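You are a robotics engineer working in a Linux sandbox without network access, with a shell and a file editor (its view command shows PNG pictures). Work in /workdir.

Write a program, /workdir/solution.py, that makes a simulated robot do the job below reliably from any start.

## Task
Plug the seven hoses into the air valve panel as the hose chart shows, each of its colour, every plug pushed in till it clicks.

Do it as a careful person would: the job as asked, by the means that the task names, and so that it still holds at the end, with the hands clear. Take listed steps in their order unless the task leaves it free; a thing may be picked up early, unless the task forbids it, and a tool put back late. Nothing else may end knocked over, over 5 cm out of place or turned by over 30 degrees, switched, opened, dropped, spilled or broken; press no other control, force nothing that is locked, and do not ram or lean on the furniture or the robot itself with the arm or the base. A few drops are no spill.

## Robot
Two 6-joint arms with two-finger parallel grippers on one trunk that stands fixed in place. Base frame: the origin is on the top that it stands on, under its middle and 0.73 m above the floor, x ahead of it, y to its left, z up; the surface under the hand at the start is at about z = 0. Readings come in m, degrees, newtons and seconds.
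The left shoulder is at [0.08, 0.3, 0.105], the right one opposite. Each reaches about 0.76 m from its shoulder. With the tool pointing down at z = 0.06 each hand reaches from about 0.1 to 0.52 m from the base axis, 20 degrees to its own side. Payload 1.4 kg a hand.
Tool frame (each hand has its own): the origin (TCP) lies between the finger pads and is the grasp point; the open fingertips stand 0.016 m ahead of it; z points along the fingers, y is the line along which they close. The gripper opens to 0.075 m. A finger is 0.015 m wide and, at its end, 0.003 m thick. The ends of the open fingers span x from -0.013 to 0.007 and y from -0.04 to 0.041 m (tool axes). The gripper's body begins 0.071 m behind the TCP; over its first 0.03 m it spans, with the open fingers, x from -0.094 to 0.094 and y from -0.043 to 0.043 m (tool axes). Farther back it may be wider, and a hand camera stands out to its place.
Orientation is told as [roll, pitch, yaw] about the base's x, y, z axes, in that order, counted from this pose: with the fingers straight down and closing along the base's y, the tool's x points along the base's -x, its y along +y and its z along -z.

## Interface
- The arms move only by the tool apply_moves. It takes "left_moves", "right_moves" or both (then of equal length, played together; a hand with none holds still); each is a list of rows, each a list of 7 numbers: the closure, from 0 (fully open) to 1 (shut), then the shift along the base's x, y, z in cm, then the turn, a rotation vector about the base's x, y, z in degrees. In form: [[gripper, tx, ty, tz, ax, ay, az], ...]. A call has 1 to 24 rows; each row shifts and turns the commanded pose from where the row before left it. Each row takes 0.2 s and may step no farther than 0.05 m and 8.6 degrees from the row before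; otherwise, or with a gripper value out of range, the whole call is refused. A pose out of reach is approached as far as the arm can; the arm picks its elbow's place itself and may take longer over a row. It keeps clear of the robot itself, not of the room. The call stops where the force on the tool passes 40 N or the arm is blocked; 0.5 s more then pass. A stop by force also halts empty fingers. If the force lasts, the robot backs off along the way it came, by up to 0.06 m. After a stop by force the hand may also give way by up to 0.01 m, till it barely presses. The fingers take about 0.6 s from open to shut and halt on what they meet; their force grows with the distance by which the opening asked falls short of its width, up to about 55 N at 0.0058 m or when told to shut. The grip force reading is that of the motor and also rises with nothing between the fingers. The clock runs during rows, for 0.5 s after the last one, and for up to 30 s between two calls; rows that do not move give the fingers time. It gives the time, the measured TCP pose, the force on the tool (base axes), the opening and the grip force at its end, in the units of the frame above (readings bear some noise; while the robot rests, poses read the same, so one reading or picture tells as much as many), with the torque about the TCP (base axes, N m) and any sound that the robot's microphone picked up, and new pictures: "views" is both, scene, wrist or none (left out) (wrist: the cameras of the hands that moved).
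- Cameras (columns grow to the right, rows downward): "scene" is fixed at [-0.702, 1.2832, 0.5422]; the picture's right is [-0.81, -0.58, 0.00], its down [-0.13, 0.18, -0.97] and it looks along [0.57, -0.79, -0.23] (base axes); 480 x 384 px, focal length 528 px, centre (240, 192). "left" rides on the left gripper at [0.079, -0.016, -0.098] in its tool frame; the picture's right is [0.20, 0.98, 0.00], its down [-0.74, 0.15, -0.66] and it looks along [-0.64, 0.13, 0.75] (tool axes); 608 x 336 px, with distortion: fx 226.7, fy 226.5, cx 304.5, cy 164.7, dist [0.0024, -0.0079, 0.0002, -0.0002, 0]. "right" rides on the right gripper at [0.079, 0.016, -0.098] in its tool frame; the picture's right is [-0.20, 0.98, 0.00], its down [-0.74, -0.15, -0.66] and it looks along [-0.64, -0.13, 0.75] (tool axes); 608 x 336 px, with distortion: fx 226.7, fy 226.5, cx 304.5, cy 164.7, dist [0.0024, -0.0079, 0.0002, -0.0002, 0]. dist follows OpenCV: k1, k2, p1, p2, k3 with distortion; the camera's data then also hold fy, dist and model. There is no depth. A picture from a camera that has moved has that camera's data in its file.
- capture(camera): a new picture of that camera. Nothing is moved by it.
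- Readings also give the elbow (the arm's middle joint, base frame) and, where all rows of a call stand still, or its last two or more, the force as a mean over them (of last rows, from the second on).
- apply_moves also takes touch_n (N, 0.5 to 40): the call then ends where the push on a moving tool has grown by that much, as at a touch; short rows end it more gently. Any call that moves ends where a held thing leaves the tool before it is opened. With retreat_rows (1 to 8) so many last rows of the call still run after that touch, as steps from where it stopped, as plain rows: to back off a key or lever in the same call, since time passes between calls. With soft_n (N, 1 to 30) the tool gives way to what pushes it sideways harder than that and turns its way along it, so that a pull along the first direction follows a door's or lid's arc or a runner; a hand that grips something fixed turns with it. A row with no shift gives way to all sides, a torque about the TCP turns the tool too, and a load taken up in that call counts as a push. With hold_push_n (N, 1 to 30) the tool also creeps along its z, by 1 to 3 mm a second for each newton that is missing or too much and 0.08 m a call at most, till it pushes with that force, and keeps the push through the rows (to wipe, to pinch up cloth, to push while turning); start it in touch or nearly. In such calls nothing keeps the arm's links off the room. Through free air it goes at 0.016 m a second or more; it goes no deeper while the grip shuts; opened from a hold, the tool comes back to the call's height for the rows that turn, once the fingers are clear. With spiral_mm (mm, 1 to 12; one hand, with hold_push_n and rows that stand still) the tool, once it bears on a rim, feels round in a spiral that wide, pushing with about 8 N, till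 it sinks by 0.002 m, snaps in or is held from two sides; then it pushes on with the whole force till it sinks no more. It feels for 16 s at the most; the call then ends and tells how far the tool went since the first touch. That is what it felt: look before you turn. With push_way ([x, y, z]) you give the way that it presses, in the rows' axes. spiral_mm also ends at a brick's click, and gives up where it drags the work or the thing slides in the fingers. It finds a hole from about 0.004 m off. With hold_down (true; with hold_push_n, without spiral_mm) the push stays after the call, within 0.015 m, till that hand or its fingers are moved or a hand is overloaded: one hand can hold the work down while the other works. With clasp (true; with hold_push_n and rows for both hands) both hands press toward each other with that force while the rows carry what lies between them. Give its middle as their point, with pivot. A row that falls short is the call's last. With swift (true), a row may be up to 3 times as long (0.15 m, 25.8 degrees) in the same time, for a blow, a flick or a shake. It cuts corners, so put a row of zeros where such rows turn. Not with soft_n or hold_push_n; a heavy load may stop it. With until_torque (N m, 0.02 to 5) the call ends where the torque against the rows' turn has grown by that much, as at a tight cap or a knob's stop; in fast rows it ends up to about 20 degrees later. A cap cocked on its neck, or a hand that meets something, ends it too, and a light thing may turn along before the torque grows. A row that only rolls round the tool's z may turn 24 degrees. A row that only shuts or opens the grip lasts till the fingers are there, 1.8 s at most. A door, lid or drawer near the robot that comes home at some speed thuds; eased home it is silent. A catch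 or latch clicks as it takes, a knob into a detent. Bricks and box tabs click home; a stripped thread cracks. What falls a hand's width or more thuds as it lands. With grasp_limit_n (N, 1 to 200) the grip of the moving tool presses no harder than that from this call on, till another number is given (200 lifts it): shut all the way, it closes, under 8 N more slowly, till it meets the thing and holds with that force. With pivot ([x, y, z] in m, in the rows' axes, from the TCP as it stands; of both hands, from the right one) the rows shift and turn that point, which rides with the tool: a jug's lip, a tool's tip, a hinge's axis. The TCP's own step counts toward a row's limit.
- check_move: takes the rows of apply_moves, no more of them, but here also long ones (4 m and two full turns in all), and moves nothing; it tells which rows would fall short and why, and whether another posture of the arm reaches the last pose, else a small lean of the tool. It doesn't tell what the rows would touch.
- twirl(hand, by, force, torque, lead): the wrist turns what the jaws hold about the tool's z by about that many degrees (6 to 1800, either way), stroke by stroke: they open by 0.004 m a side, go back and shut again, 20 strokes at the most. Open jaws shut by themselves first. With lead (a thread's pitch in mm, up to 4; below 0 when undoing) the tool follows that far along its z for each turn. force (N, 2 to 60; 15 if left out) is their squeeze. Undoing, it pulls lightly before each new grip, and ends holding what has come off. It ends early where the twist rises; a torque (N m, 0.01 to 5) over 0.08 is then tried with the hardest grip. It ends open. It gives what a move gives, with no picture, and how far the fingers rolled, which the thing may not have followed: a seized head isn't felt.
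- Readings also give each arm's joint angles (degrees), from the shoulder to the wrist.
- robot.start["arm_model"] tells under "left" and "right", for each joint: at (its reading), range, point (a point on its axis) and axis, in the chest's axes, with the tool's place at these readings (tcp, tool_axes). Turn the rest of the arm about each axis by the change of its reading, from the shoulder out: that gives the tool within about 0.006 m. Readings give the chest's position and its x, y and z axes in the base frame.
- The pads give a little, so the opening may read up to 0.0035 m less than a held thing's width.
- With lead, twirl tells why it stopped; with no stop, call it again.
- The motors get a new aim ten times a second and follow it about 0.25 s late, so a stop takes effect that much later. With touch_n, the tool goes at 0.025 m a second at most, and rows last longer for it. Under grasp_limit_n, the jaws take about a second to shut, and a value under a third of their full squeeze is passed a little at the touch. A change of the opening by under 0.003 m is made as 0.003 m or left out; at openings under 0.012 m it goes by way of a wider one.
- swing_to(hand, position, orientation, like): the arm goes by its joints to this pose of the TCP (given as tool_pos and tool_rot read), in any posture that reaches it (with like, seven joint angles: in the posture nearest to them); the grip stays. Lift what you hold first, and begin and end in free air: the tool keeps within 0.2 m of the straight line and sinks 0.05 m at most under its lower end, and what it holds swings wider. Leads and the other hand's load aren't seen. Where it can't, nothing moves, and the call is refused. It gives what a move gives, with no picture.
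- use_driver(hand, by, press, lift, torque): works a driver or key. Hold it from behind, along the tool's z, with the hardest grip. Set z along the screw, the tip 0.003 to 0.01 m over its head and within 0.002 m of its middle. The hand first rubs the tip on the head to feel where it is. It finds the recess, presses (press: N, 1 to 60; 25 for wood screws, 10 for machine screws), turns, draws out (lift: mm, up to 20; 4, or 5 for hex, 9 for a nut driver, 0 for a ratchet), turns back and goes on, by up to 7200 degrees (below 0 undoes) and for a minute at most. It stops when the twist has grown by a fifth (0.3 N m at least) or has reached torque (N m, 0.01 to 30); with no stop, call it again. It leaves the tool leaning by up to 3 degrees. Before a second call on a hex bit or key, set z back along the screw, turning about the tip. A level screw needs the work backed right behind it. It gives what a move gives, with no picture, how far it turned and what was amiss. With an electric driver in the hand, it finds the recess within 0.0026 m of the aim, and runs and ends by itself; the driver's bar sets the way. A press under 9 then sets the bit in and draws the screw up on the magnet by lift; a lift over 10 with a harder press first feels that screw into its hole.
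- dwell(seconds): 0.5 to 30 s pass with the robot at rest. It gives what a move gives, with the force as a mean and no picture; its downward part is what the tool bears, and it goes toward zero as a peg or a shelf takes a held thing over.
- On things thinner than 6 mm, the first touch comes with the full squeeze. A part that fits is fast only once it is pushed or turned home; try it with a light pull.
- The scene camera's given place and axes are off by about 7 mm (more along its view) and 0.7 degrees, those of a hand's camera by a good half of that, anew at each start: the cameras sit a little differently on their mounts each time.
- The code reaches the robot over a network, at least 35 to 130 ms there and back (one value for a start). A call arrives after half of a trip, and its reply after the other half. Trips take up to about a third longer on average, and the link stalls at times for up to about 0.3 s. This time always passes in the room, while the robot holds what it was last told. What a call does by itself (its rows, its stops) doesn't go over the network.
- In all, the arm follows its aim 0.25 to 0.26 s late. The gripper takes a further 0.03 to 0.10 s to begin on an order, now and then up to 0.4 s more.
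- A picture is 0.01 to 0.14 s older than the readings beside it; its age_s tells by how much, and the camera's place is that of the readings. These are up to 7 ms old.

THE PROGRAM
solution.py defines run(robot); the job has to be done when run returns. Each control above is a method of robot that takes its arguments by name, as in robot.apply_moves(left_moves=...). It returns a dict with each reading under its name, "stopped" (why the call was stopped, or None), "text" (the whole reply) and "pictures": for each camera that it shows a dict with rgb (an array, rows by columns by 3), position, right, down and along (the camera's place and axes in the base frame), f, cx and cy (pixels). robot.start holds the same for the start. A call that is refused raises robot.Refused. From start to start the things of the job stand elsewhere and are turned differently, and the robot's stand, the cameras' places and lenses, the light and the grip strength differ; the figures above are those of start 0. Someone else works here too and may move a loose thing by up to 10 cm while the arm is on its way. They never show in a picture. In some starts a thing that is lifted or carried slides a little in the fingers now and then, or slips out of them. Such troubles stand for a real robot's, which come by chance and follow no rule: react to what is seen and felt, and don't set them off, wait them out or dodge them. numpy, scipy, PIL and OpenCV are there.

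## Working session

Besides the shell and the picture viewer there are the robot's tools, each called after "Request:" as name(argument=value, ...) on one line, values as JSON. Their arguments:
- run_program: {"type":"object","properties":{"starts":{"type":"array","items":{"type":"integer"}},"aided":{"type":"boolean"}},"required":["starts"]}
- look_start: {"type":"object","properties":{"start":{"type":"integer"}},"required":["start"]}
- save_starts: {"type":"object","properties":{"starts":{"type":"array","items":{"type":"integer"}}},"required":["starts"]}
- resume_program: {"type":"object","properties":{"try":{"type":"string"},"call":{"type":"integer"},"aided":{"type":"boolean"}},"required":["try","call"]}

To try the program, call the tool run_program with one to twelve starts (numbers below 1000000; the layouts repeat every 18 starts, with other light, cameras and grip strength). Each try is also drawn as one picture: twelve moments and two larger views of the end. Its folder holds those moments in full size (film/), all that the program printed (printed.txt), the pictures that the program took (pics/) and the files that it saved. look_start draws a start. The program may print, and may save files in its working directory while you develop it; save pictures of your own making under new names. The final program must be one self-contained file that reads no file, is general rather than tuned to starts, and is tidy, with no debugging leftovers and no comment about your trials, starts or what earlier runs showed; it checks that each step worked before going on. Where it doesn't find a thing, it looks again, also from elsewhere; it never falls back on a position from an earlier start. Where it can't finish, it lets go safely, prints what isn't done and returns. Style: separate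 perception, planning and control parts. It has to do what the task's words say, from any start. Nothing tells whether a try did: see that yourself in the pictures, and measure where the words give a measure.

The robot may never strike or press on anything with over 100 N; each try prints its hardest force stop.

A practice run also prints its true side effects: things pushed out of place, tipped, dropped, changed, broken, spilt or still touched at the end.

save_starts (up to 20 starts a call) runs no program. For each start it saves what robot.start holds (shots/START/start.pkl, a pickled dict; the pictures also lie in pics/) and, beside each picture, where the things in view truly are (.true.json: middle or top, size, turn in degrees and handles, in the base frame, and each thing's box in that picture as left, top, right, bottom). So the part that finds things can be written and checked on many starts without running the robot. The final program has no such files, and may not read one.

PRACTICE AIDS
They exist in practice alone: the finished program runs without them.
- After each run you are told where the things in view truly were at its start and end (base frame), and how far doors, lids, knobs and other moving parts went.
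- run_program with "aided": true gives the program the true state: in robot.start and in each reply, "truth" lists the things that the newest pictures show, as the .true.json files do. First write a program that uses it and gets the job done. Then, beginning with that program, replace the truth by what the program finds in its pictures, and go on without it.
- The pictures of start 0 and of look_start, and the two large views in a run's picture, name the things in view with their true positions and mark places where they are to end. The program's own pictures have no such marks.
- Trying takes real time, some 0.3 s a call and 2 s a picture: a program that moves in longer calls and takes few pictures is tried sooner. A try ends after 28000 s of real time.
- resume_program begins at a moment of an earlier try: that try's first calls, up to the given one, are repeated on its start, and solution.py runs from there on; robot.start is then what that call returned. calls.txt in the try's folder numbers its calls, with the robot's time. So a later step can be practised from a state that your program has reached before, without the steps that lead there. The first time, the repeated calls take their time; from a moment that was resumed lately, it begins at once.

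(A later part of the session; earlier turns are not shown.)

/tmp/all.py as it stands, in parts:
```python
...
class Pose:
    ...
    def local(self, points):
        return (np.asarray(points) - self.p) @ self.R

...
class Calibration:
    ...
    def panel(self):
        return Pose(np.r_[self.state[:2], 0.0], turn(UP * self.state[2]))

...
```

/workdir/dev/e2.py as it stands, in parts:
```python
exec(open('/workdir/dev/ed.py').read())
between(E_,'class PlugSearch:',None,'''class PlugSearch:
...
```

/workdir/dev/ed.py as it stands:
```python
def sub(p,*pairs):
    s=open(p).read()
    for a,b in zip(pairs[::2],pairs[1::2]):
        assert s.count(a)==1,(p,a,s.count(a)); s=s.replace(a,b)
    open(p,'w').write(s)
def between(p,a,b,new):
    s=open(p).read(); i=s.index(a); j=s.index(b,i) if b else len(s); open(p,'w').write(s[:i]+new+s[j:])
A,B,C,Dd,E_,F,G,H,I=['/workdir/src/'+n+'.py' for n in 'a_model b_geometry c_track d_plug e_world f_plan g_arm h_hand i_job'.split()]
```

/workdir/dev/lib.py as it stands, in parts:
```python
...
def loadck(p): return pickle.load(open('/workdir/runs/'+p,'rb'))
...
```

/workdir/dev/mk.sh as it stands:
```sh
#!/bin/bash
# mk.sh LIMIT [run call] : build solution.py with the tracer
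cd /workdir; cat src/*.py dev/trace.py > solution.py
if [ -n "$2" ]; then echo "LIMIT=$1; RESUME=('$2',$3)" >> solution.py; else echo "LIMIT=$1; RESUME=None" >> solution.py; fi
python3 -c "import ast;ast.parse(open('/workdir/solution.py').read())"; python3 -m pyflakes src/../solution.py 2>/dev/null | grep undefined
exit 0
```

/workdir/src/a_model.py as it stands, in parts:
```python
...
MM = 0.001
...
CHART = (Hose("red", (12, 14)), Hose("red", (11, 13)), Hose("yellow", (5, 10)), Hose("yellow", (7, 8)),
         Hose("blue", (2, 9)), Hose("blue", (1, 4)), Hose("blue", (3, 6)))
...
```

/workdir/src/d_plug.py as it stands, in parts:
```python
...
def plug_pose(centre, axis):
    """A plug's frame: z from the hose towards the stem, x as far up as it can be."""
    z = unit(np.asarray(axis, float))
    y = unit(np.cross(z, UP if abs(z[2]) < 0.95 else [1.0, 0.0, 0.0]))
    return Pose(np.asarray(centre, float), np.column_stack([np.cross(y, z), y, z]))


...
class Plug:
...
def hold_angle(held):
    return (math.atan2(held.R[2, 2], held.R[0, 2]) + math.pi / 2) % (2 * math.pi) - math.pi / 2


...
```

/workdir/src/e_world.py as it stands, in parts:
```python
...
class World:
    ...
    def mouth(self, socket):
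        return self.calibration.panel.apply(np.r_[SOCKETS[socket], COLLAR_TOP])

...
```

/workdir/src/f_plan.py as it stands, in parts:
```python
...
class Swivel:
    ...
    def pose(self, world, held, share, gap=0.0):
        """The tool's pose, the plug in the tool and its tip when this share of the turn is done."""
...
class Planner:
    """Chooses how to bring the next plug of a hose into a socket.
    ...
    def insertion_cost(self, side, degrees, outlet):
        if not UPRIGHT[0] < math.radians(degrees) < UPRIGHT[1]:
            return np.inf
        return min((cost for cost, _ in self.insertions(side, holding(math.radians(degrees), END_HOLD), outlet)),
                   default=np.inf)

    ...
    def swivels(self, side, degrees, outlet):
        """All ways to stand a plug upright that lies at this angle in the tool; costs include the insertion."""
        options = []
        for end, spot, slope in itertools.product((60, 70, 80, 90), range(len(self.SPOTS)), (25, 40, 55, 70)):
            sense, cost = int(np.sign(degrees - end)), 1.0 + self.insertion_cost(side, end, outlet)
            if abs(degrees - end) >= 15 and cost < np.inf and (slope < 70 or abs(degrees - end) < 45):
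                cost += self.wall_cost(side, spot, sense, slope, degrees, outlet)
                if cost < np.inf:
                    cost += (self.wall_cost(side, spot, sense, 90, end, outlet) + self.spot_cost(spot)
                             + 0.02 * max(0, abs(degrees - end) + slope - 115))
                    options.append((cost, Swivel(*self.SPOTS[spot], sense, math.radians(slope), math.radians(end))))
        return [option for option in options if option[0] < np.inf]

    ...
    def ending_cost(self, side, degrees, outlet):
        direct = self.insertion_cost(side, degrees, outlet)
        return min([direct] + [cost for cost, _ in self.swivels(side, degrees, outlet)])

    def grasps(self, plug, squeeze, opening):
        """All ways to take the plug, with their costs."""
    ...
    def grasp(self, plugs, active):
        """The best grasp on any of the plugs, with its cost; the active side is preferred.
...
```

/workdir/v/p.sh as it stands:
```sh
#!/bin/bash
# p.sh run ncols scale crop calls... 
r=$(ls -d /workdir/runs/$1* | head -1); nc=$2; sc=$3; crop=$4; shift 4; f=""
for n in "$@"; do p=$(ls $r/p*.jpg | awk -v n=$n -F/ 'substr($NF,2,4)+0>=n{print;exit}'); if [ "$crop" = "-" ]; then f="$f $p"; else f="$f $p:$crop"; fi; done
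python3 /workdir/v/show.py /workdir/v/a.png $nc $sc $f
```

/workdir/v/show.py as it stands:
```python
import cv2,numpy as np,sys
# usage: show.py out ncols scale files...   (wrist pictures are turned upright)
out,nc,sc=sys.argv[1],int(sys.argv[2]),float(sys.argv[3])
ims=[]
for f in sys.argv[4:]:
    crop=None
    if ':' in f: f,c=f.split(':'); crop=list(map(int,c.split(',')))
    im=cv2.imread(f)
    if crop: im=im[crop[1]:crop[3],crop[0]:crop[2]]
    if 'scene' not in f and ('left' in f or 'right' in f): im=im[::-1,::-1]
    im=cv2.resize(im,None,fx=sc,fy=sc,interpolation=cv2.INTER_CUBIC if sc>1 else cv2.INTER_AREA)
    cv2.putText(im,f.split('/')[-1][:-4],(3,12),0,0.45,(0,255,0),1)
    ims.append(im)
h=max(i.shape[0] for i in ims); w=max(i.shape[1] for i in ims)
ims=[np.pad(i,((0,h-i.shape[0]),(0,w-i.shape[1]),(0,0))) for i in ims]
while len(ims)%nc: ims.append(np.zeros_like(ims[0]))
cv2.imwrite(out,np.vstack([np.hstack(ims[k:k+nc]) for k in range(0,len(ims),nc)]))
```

```bash
cd /workdir; cat dev/lg.sh; W=190 dev/lg.sh 034_start19 0 200
```

```text
#!/bin/bash
# lg.sh run [from] [n]
grep -v -e "travel ->" -e "look moved" -e "changed by as much" -e "the force on the tool chan" /workdir/runs/$1/dev.txt | awk -v f=${2:-0} '{n=substr($1,2)+0; if(n>=f)print}' | cut -c1-${W:-175} | head -${3:-200}
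[6] find_panel -> 2 views [365.6  23.4  39.8] (20.9s)
[12] survey -> [4, 4, 6] dot True (27.9s)
[12] plug_in ==== (Hose(colour='red', sockets=(12, 14)), None, 0) sim 27 real 49 pics 5
[12]  take left red [411. 261.   6.] ax[ -0.3 -10.    0. ] sc 0.97 | p[-10.3   0.   12.4] phi 170 along -11.0 | tool [411. 274.  17.] h -92 lean 10 o 30
[15]   find_again -> True red [413. 263.   7.] ax[ -0.2 -10.   -0. ] sc 0.97 drop 0.0 err [  1.8   1.5 -51.2]  (1.9s)
[18]   find_again -> True red [412. 265.   6.] ax[ -0.2 -10.    0. ] sc 0.97 drop -0.5 err [0.7 1.7 0.1] | truth d[ 1. -2. -0.] tilt 90 (est 90) (1.8s)
[20]  take -> p[-8.5  0.  12.7] phi 170 along -9.3 w 11.8 (33.2s)
[20]  stand_up [ 20. 162.] sense 1 slope 25 end 80
[22]   measure_held -> p[-10.5   0.   13. ] phi 170 along -11.3 w 11.8  
[28]   measure_held -> p[ 1.   0.9 19.9] phi 87 along -9.4 w 11.8 | truth d[-2. -0.  2.] tilt 8 (est 7) 
[28]  insert 13 [461. 149.  72.] h -122 lean 3 land [419. 308.  10.]
[31]   measure_held -> p[ 0.8  0.7 19.9] phi 88 along -9.4 w 11.8  
[31]   brush [0.5 0.8 0. ]
[34]     dip after 2 nudges from [-5.6  0.7  5.1] to [-6.1  0.6 -2.3] tilt [-3.4  1.6] F [-2.2  0.8  2. ]
[35]     see_pressed -> flex [-0.6 -1.7 -0.3] rot [ 0.1 -0.1 -0.3] F [-2.2  0.8  2. ] (1.8s)
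[35]     measure_held -> p[ 2.6  0.5 17.4] phi 86 along -7.0 w 11.8  
[35]    gauge -> True (15.8s)
[40]    dip after 2 nudges from [-2.1 -3.5  3.7] to [-2.3 -3.  -0.4] tilt [-4.   0.7] F [-2.3 -0.3  3.1]
[41]    see_pressed -> flex [-0.1 -0.6  0.4] rot [ 0.1 -0.2 -0.1] F [-2.3 -0.3  3.1] (1.7s)
[41]    measure_held -> p[ 2.4  0.3 17.4] phi 89 along -7.0 w 11.8  
[41]   gauge -> True (13.0s)
[47]   dip after 3 nudges from [ 0.4 -0.5  2.1] to [-0.5 -1.2  0.3] tilt [-4.2 -0.8] F [ 1.  -1.   0.8]
[51]   dip after 2 nudges from [1.  0.4 6.3] to [ 0.3  0.6 -1.9] tilt [-4.4 -0.3] F [-3.5  0.2  1.8]
[52]   dip after 0 nudges from [ 0.3  0.6 -1.9] to [ 0.1  0.  -5.5] tilt [-4.9 -0.3] F [-4.   0.9  5.8]
[53]    > heard: snap
[53]   press -> (0.014, 20) tip [ -2.3  -0.5 -17.7] tilt [-0.8  0.3] F [-1.9  1.2 23.9] w 11.8 (8.0s)
[54]   press -> (0.013, 0) tip [  0.8   0.2 -13.8] tilt [0.  0.3] F [ 0.1 -0.1  4.9] w 11.8 (4.7s)
[57]    > heard: pop
[57]   draw_out -> True (16.0s)
[60]   measure_held -> p[ 2.3  0.4 17.5] phi 89 along -7.0 w 11.8  
[63]    dip after 2 nudges from [-4.9  2.2  3.8] to [-4.7  1.7 -0.5] tilt [-3.   1.7] F [-2.2  0.6  3.6]
[64]    see_pressed -> flex [-0.1  0.9  0.3] rot [-0.  0. -0.] F [-2.2  0.6  3.6] (1.9s)
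[64]    measure_held -> p[ 2.4  0.4 17.3] phi 88 along -6.8 w 11.8  
[64]   gauge -> True (13.6s)
[70]   dip after 3 nudges from [ 0.6 -0.8  4.6] to [-1.1  0.  -0.9] tilt [-1.9  1.5] F [-1.  -0.8  3.2]
[71]   dip after 0 nudges from [-1.1  0.  -0.9] to [-1.2  0.  -1.4] tilt [-2.2  1.6] F [-4.3  1.5  6.2]
[75]   dip after 2 nudges from [ 0.8 -0.6  4.1] to [ 0.2 -0.2 -0. ] tilt [-2.   1.5] F [-0.4  0.2  0. ]
[81]   dip after 4 nudges from [1.  0.4 4.5] to [ 0.4  0.4 -1.6] tilt [-1.9  1.6] F [-0.9 -0.2  0.8]
[82]   dip after 0 nudges from [ 0.4  0.4 -1.6] to [ 0.9  0.9 -4.9] tilt [-2.2  1.8] F [-4.3  1.7  4.2]
[83]    STOP stopped in row 8 (left hand): the force on the tool passed its limit a
[83]    > heard: snap
[83]   press -> (0.014, 20) tip [  1.1  -0.1 -14. ] tilt [0.1 0.3] F [-0.6 -1.2  3.1] w 11.8 (8.3s)
[84]   press -> (0.013, 0) tip [  0.7   0.9 -13.2] tilt [-0.   0.4] F [ 1.1 -0.9  0.8] w 11.8 (3.2s)
[86]  insert -> True (240.5s)
[86] plug_in ==== (Hose(colour='red', sockets=(12, 14)), None, 0) sim 137 real 397 pics 16
[91]   find_plugs -> 2 views: red [476. 205.   2.] ax[-7.2  6.3 -2.9] sc 0.81; red [477. 204.   7.] ax[-7.2  6.1  3.3] sc 0.78; red [477. 203.  14.] ax[-7.3  6.3  2.7] sc 0.61 
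[91]   plug_share -> red [476. 205.  10.] 0.809611439704895 
[91]   plug_share -> red [476. 205.  10.] 0.9350167512893677 
[93]   find_plugs -> 3 views: red [479. 202.   7.] ax[-7.2  6.1 -3.3] sc 0.76; red [476. 204.   6.] ax[-7.   6.2 -3.6] sc 0.62 
[93]   plug_share -> red [479. 202.  11.] 0.9136484265327454 
[93]   plug_share -> red [479. 202.  11.] 0.9382918477058411 
[93]   plug_share -> red [479. 202.  11.] 0.8637961745262146 
[93]  scan -> red [479. 202.  11.] ax[-7.2  6.1 -3.3] sc 0.76| truth d[-17. -59.  39.] tilt 0 (est 71) views 3 sure 1 (24.3s)
[93]  take left red [479. 202.  11.] ax[-7.2  6.1 -3.3] sc 0.76 | p[11.5  0.  10.5] phi 0 along -11.0 | tool [488. 200.  24.] h -48 lean 29 o 30
[95]   find_again -> True red [477. 205.  12.] ax[-7.   6.2 -3.6] sc 0.76 drop 0.0 err [ -3.8  -1.7 -46.1] | truth d[-15. -62.  38.] tilt 0 (est 69) (1.7s)
[99]   find_again -> True red [470. 213.  11.] ax[-6.   7.3 -3.2] sc 0.76 drop 0.0 err [-8.7  7.8 -1.8] | truth d[ -8. -70.  39.] tilt 0 (est 72) (1.6s)
[103]   find_again -> True red [470. 212.   9.] ax[-6.2  7.6 -2.1] sc 0.76 drop -0.1 err [ 0.2 -2.8 -0.9] | truth d[ -8. -69.  40.] tilt 0 (est 78) (2.3s)
[105]  take -> p[10.8 -0.  11.4] phi -7 along -10.1 w 12.5 (49.0s)
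[105]  put_down [420. 307.  70.] h -60 lean 0
[109]  TROUBLE plug_in the plug could not be brought upright
[111] stopped by harness
[111] END sim 184 real 498 pics 22
```

```bash
cd /workdir; W=190 dev/lg.sh 034_start23 0 200
```

```text
[6] find_panel -> 2 views [362.2 117.1  11.9] (20.1s)
[19] survey -> [4, 4, 6] dot True (62.7s)
[19] plug_in ==== (Hose(colour='red', sockets=(12, 14)), None, 0) sim 46 real 83 pics 8
[19]  take left red [408. 368.   6.] ax[ 3.6 -9.3 -0. ] sc 0.99 | p[11.5  0.  10.5] phi 0 along -11.0 | tool [404. 379.  17.] h 111 lean 0 o 30
[22]   find_again -> True red [407. 366.   6.] ax[ 3.6 -9.3 -0. ] sc 0.99 drop 0.0 err [ -4.8  -3.4 -42.7]  (2.0s)
[25]   find_again -> True red [406. 366.   6.] ax[ 3.6 -9.3 -0.1] sc 0.99 drop 0.3 err [-2.3  1.   1.1]  (1.7s)
[27]  take -> p[9.8 0.  9.5] phi 1 along -9.3 w 12.0 (32.4s)
[27]  stand_up [ 94. 144.] sense -1 slope 25 end 80
[29]   measure_held -> p[7.8 0.  9.5] phi 1 along -7.3 w 12.0  
[35]   measure_held -> p[ 1.  -0.3 13.8] phi 81 along -3.4 w 12.0  
[35]  insert 13 [459. 243.  66.] h 89 lean 9 land [417. 404.  10.]
[38]   measure_held -> p[ 1.  -0.3 13.8] phi 81 along -3.4 w 12.0  
[38]   brush [0.5 0.8 0. ]
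[43]     dip after 4 nudges from [-6.1 -0.1  4.8] to [-6.5  0.9  1.7] tilt [-1.5  1.8] F [-4.2  1.   4.1]
[44]     see_pressed -> flex [0.5 0.2 1.6] rot [-0.2 -0.4  0.1] F [-4.2  1.   4.1] (1.8s)
[44]     measure_held -> p[-1.3  0.2 17.6] phi 80 along -6.7 w 12.0  
[44]    gauge -> True (20.1s)
[49]    dip after 2 nudges from [-1.  -3.5  6.5] to [-2.7 -2.9 -1.5] tilt [-4.3 -2.7] F [-4.4  0.2  3.9]
[50]    see_pressed -> flex [0.5 1.2 1.3] rot [-0.2 -0.3  0.2] F [-4.4  0.2  3.9] (1.5s)
[50]    measure_held -> p[-1.2  0.1 17.4] phi 79 along -6.5 w 12.0  
[50]   gauge -> True (15.8s)
[57]   dip after 4 nudges from [0.5 0.2 4.5] to [0.  0.4 0.4] tilt [-3.5 -2.2] F [-0.5  1.2  0.2]
[61]   dip after 2 nudges from [ 0.6 -0.1  2.8] to [ 1.5 -0.2  3.9] tilt [-2.6 -2. ] F [-0.1  0.4  0.9]
[62]   dip after 0 nudges from [ 1.5 -0.2  3.9] to [-0.8 -1.6 -4.9] tilt [-4.  -2.1] F [-4.7  1.2  1.8]
[63]    > heard: snap
[63]   press -> (0.014, 20) tip [ -2.9  -1.2 -19.7] tilt [-1.3  0.2] F [-1.2 -0.7 22.4] w 12.0 (7.5s)
[64]   press -> (0.013, 0) tip [ -1.1  -1.6 -14.9] tilt [-0.7  0. ] F [-4.3  0.5 -0.4] w 12.0 (5.3s)
[66]    > heard: pop
[66]   draw_out -> True (11.1s)
[69]   measure_held -> p[-1.4  0.3 17.1] phi 80 along -6.2 w 12.0  
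[73]    dip after 3 nudges from [5.9 0.9 5.8] to [ 4.6  0.8 -1.2] tilt [-0.7  1.4] F [-4.3  0.2  3.5]
[74]    see_pressed -> flex [-0.4 -0.3  1.5] rot [-0.2 -0.2 -0.1] F [-4.3  0.2  3.5] 
[74]    measure_held -> p[-1.5  0.2 17.4] phi 79 along -6.4 w 12.0  
[74]   gauge -> True (16.9s)
[80]   dip after 3 nudges from [0.4 0.5 2.9] to [0.  0.  1.1] tilt [-1.7  0.5] F [ 0.1 -0.5  1.6]
[81]   dip after 0 nudges from [0.  0.  1.1] to [-0.7 -0.5 -5.2] tilt [-2.6  0.3] F [-2.3 -0.1  3.1]
[82]    > heard: snap
[82]   press -> (0.014, 20) tip [ -4.1  -0.3 -21.2] tilt [-1.4  0.4] F [-2.2  1.  23.2] w 12.0 (6.6s)
[83]   press -> (0.013, 0) tip [ -1.4  -0.9 -15.1] tilt [-0.6  0.2] F [-3.   0.6  1.7] w 12.0 (4.4s)
[85]  insert -> True (220.0s)
[85] plug_in ==== (Hose(colour='red', sockets=(12, 14)), None, 0) sim 144 real 410 pics 19
[89]   find_plugs -> 2 views: red [506. 433.   9.] ax[ 6.2  7.8 -0.7] sc 0.86; red [504. 429.  11.] ax[-3.5 -7.2  6. ] sc 0.59 
[89]   plug_share -> red [506. 433.   7.] 0.8763483762741089 
[89]   plug_share -> red [506. 433.   7.] 0.8518514037132263 
[91]   find_plugs -> 3 views: red [508. 438.   3.] ax[ 5.9  7.9 -1.6] sc 0.66 
[91]   plug_share -> red [508. 438.   8.] 0.7776884436607361 
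[91]   plug_share -> red [508. 438.   8.] 0.7827874422073364 
[91]   plug_share -> red [508. 438.   8.] 0.8953385353088379 
[91]  scan -> red [508. 438.   8.] ax[ 5.9  7.9 -1.6] sc 0.66 views 3 sure 1 (17.6s)
[91]  take left red [508. 438.   8.] ax[ 5.9  7.9 -1.6] sc 0.66 | p[-10.3   0.   12.4] phi 170 along -11.0 | tool [501. 431.  20.] h 54 lean 8 o 30
[93]   find_again -> True red [505. 437.   8.] ax[ 5.9  7.9 -1.6] sc 0.66 drop 0.0 err [ -4.   -2.7 -46.3]  (1.5s)
[99]   find_again -> True red [504. 433.   8.] ax[ 6.   7.8 -1.5] sc 0.66 drop 0.0 err [ 0.8 -2.   0.1]  
[101]  take -> p[-9.8 -0.  12.4] phi 171 along -10.4 w 12.1 (30.3s)
[101]  stand_up [ -3. 162.] sense 1 slope 25 end 80
[104]   measure_held -> p[-9.8  0.  12.4] phi 171 along -10.4 w 12.0  
[110]   measure_held -> p[ 3.1  0.9 22.9] phi 78 along -12.6 w 11.7  
[110]  insert 12 [390.  98.  75.] h -121 lean 12 land None
[112]   measure_held -> p[ 3.   0.8 23. ] phi 79 along -12.8 w 11.7  
[115]    dip after 2 nudges from [ 5.7 -2.1  2.9] to [ 3.7 -0.9 -4.3] tilt [-1.7  0.6] F [-4.1  2.3  0.8]
[116]    dip after 0 nudges from [ 3.7 -0.9 -4.3] to [ 3.9 -0.8 -4.6] tilt [-1.8  0.7] F [-3.6  1.5  2.2]
[117]    see_pressed -> flex [-0.8 -1.6  1.2] rot [ 0.1 -0.2 -0.2] F [-3.6  1.5  2.2] (1.5s)
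[117]    measure_held -> p[ 5.2  0.2 19.2] phi 80 along -9.4 w 11.7  
[117]   gauge -> True (16.3s)
[123]   dip after 3 nudges from [ 0.2 -0.9  4.3] to [-0.9  0.  -2.2] tilt [-2.8 -0.4] F [-1.   2.1  0.4]
[124]   dip after 0 nudges from [-0.9  0.  -2.2] to [ 0.1  0.5 -5.3] tilt [-3.1  0.1] F [-3.1  1.   4. ]
[125]    > heard: snap
[125]   press -> (0.014, 20) tip [ -4.4  -0.5 -20.5] tilt [-1.6 -0.1] F [-1.2  0.  24.7] w 11.7 (7.9s)
[126]   press -> (0.013, 0) tip [ -0.8  -0.4 -14.7] tilt [-0.7 -0.2] F [-1.2 -0.3  5.7] w 11.7 (4.4s)
[128]  insert -> True (77.0s)
[128] stopped by harness
[128] END sim 211 real 603 pics 29
```

```bash
cd /workdir; cat > /tmp/t.py <<'EOF'
exec(open('/workdir/dev/lib.py').read())
job=loadck('034_start19/ck_86.pkl'); w=job.world; hose=CHART[0]; D=math.degrees
plug=Plug('red',plug_pose(np.array([479,202,11])*MM,[-7.2,6.1,-3.3]))
P=Planner(w,hose); t=time.time(); c,g=P.grasp([plug],'left'); print(c,D(hold_angle(g.held)),g.outlet,g.opening,time.time()-t)
for deg in (-10,-5,0,10,170,180):
    for o in (1,-1): print(deg,o,P.ending_cost('left',deg,o),len(P.swivels('left',deg,o)))
for sq,op in ((0.0055,0.03),(0.009,0.03),(0.009,0.021)):
    O=P.grasps(plug,sq,op); B={}
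    for c,d,g in O: B[(g.side[0],d,g.outlet)]=min(B.get((g.side[0],d,g.outlet),99),round(float(c),1))
    print(sq,op,B)
print(w.calibration.panel.local([plug.pose.p]), w.mouth(13))
EOF
python3 /tmp/t.py; v/p.sh 034_start19 3 0.7 - 88 91 93 95 99 103
```

```text
6.098404403541911 0.0 -1 0.03 0.5062179565429688
-10 1 inf 0
-10 -1 inf 0
-5 1 inf 0
-5 -1 inf 0
0 1 2.3142895308827685 7
0 -1 2.360813872370681 7
10 1 1.7619709543900655 16
10 -1 1.8084952958779783 16
170 1 1.5750811451517002 40
170 -1 1.621605486639613 40
180 1 2.5468643953352443 12
180 -1 2.593388736823157 12
0.0055 0.03 {('l', -30, -1): 4.5, ('l', -20, -1): 2.6, ('l', -10, -1): 2.1}
0.009 0.03 {('l', -30, -1): 3.9, ('l', -20, -1): 2.8, ('l', -10, -1): 2.3, ('l', 0, -1): 2.8}
0.009 0.021 {('l', -30, -1): 3.9, ('l', -20, -1): 2.3, ('l', -10, -1): 1.8, ('l', 0, -1): 2.4, ('l', 10, -1): 7.9}
[[0.11 0.18 0.01]] [0.46 0.15 0.04]
```

View /workdir/v/a.png

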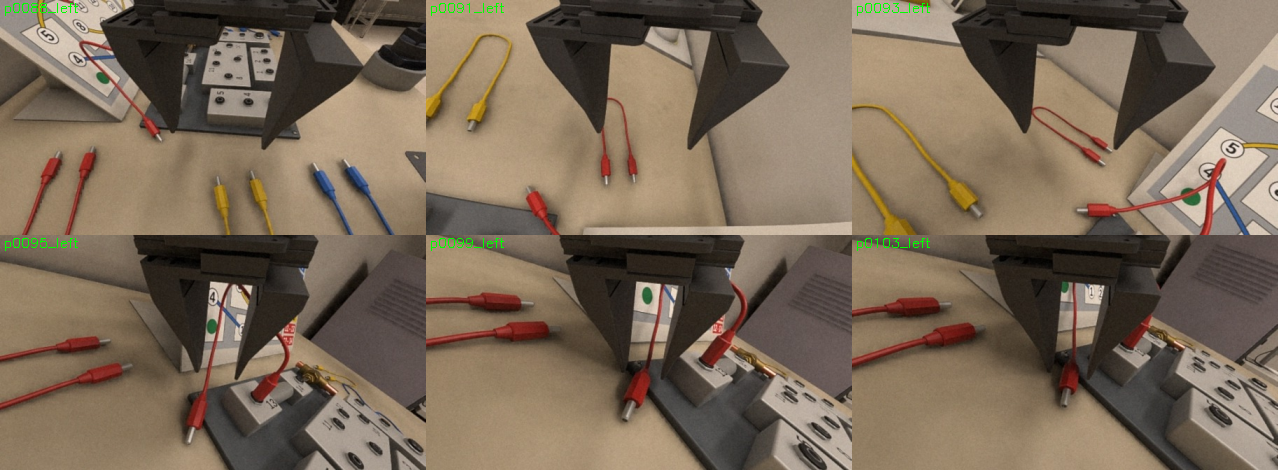

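```bash
cd /workdir; cat > /tmp/e3.py <<'EOF'
exec(open('/workdir/dev/ed.py').read())
sub(F,'range(len(self.SPOTS)), (25, 40, 55, 70)):','range(len(self.SPOTS)), (14, 25, 40, 55, 70)):',
'1.0 + self.insertion_cost(side, end, outlet)','1.0 + 2 * (slope < 25) + self.insertion_cost(side, end, outlet)')
EOF
python3 /tmp/e3.py; python3 /tmp/t.py | head -13; dev/mk.sh 99
```

```text
7.204227002484639 -10.000000000000002 -1 0.03 0.3287379741668701
-10 1 4.14148329185075 9
-10 -1 4.188007633338663 9
-5 1 3.91264030222521 14
-5 -1 3.9591646437131227 14
0 1 2.3142895308827685 23
0 -1 2.360813872370681 23
10 1 1.7619709543900655 32
10 -1 1.8084952958779783 32
170 1 1.5750811451517002 60
170 -1 1.621605486639613 60
180 1 2.5468643953352443 32
180 -1 2.593388736823157 32
```

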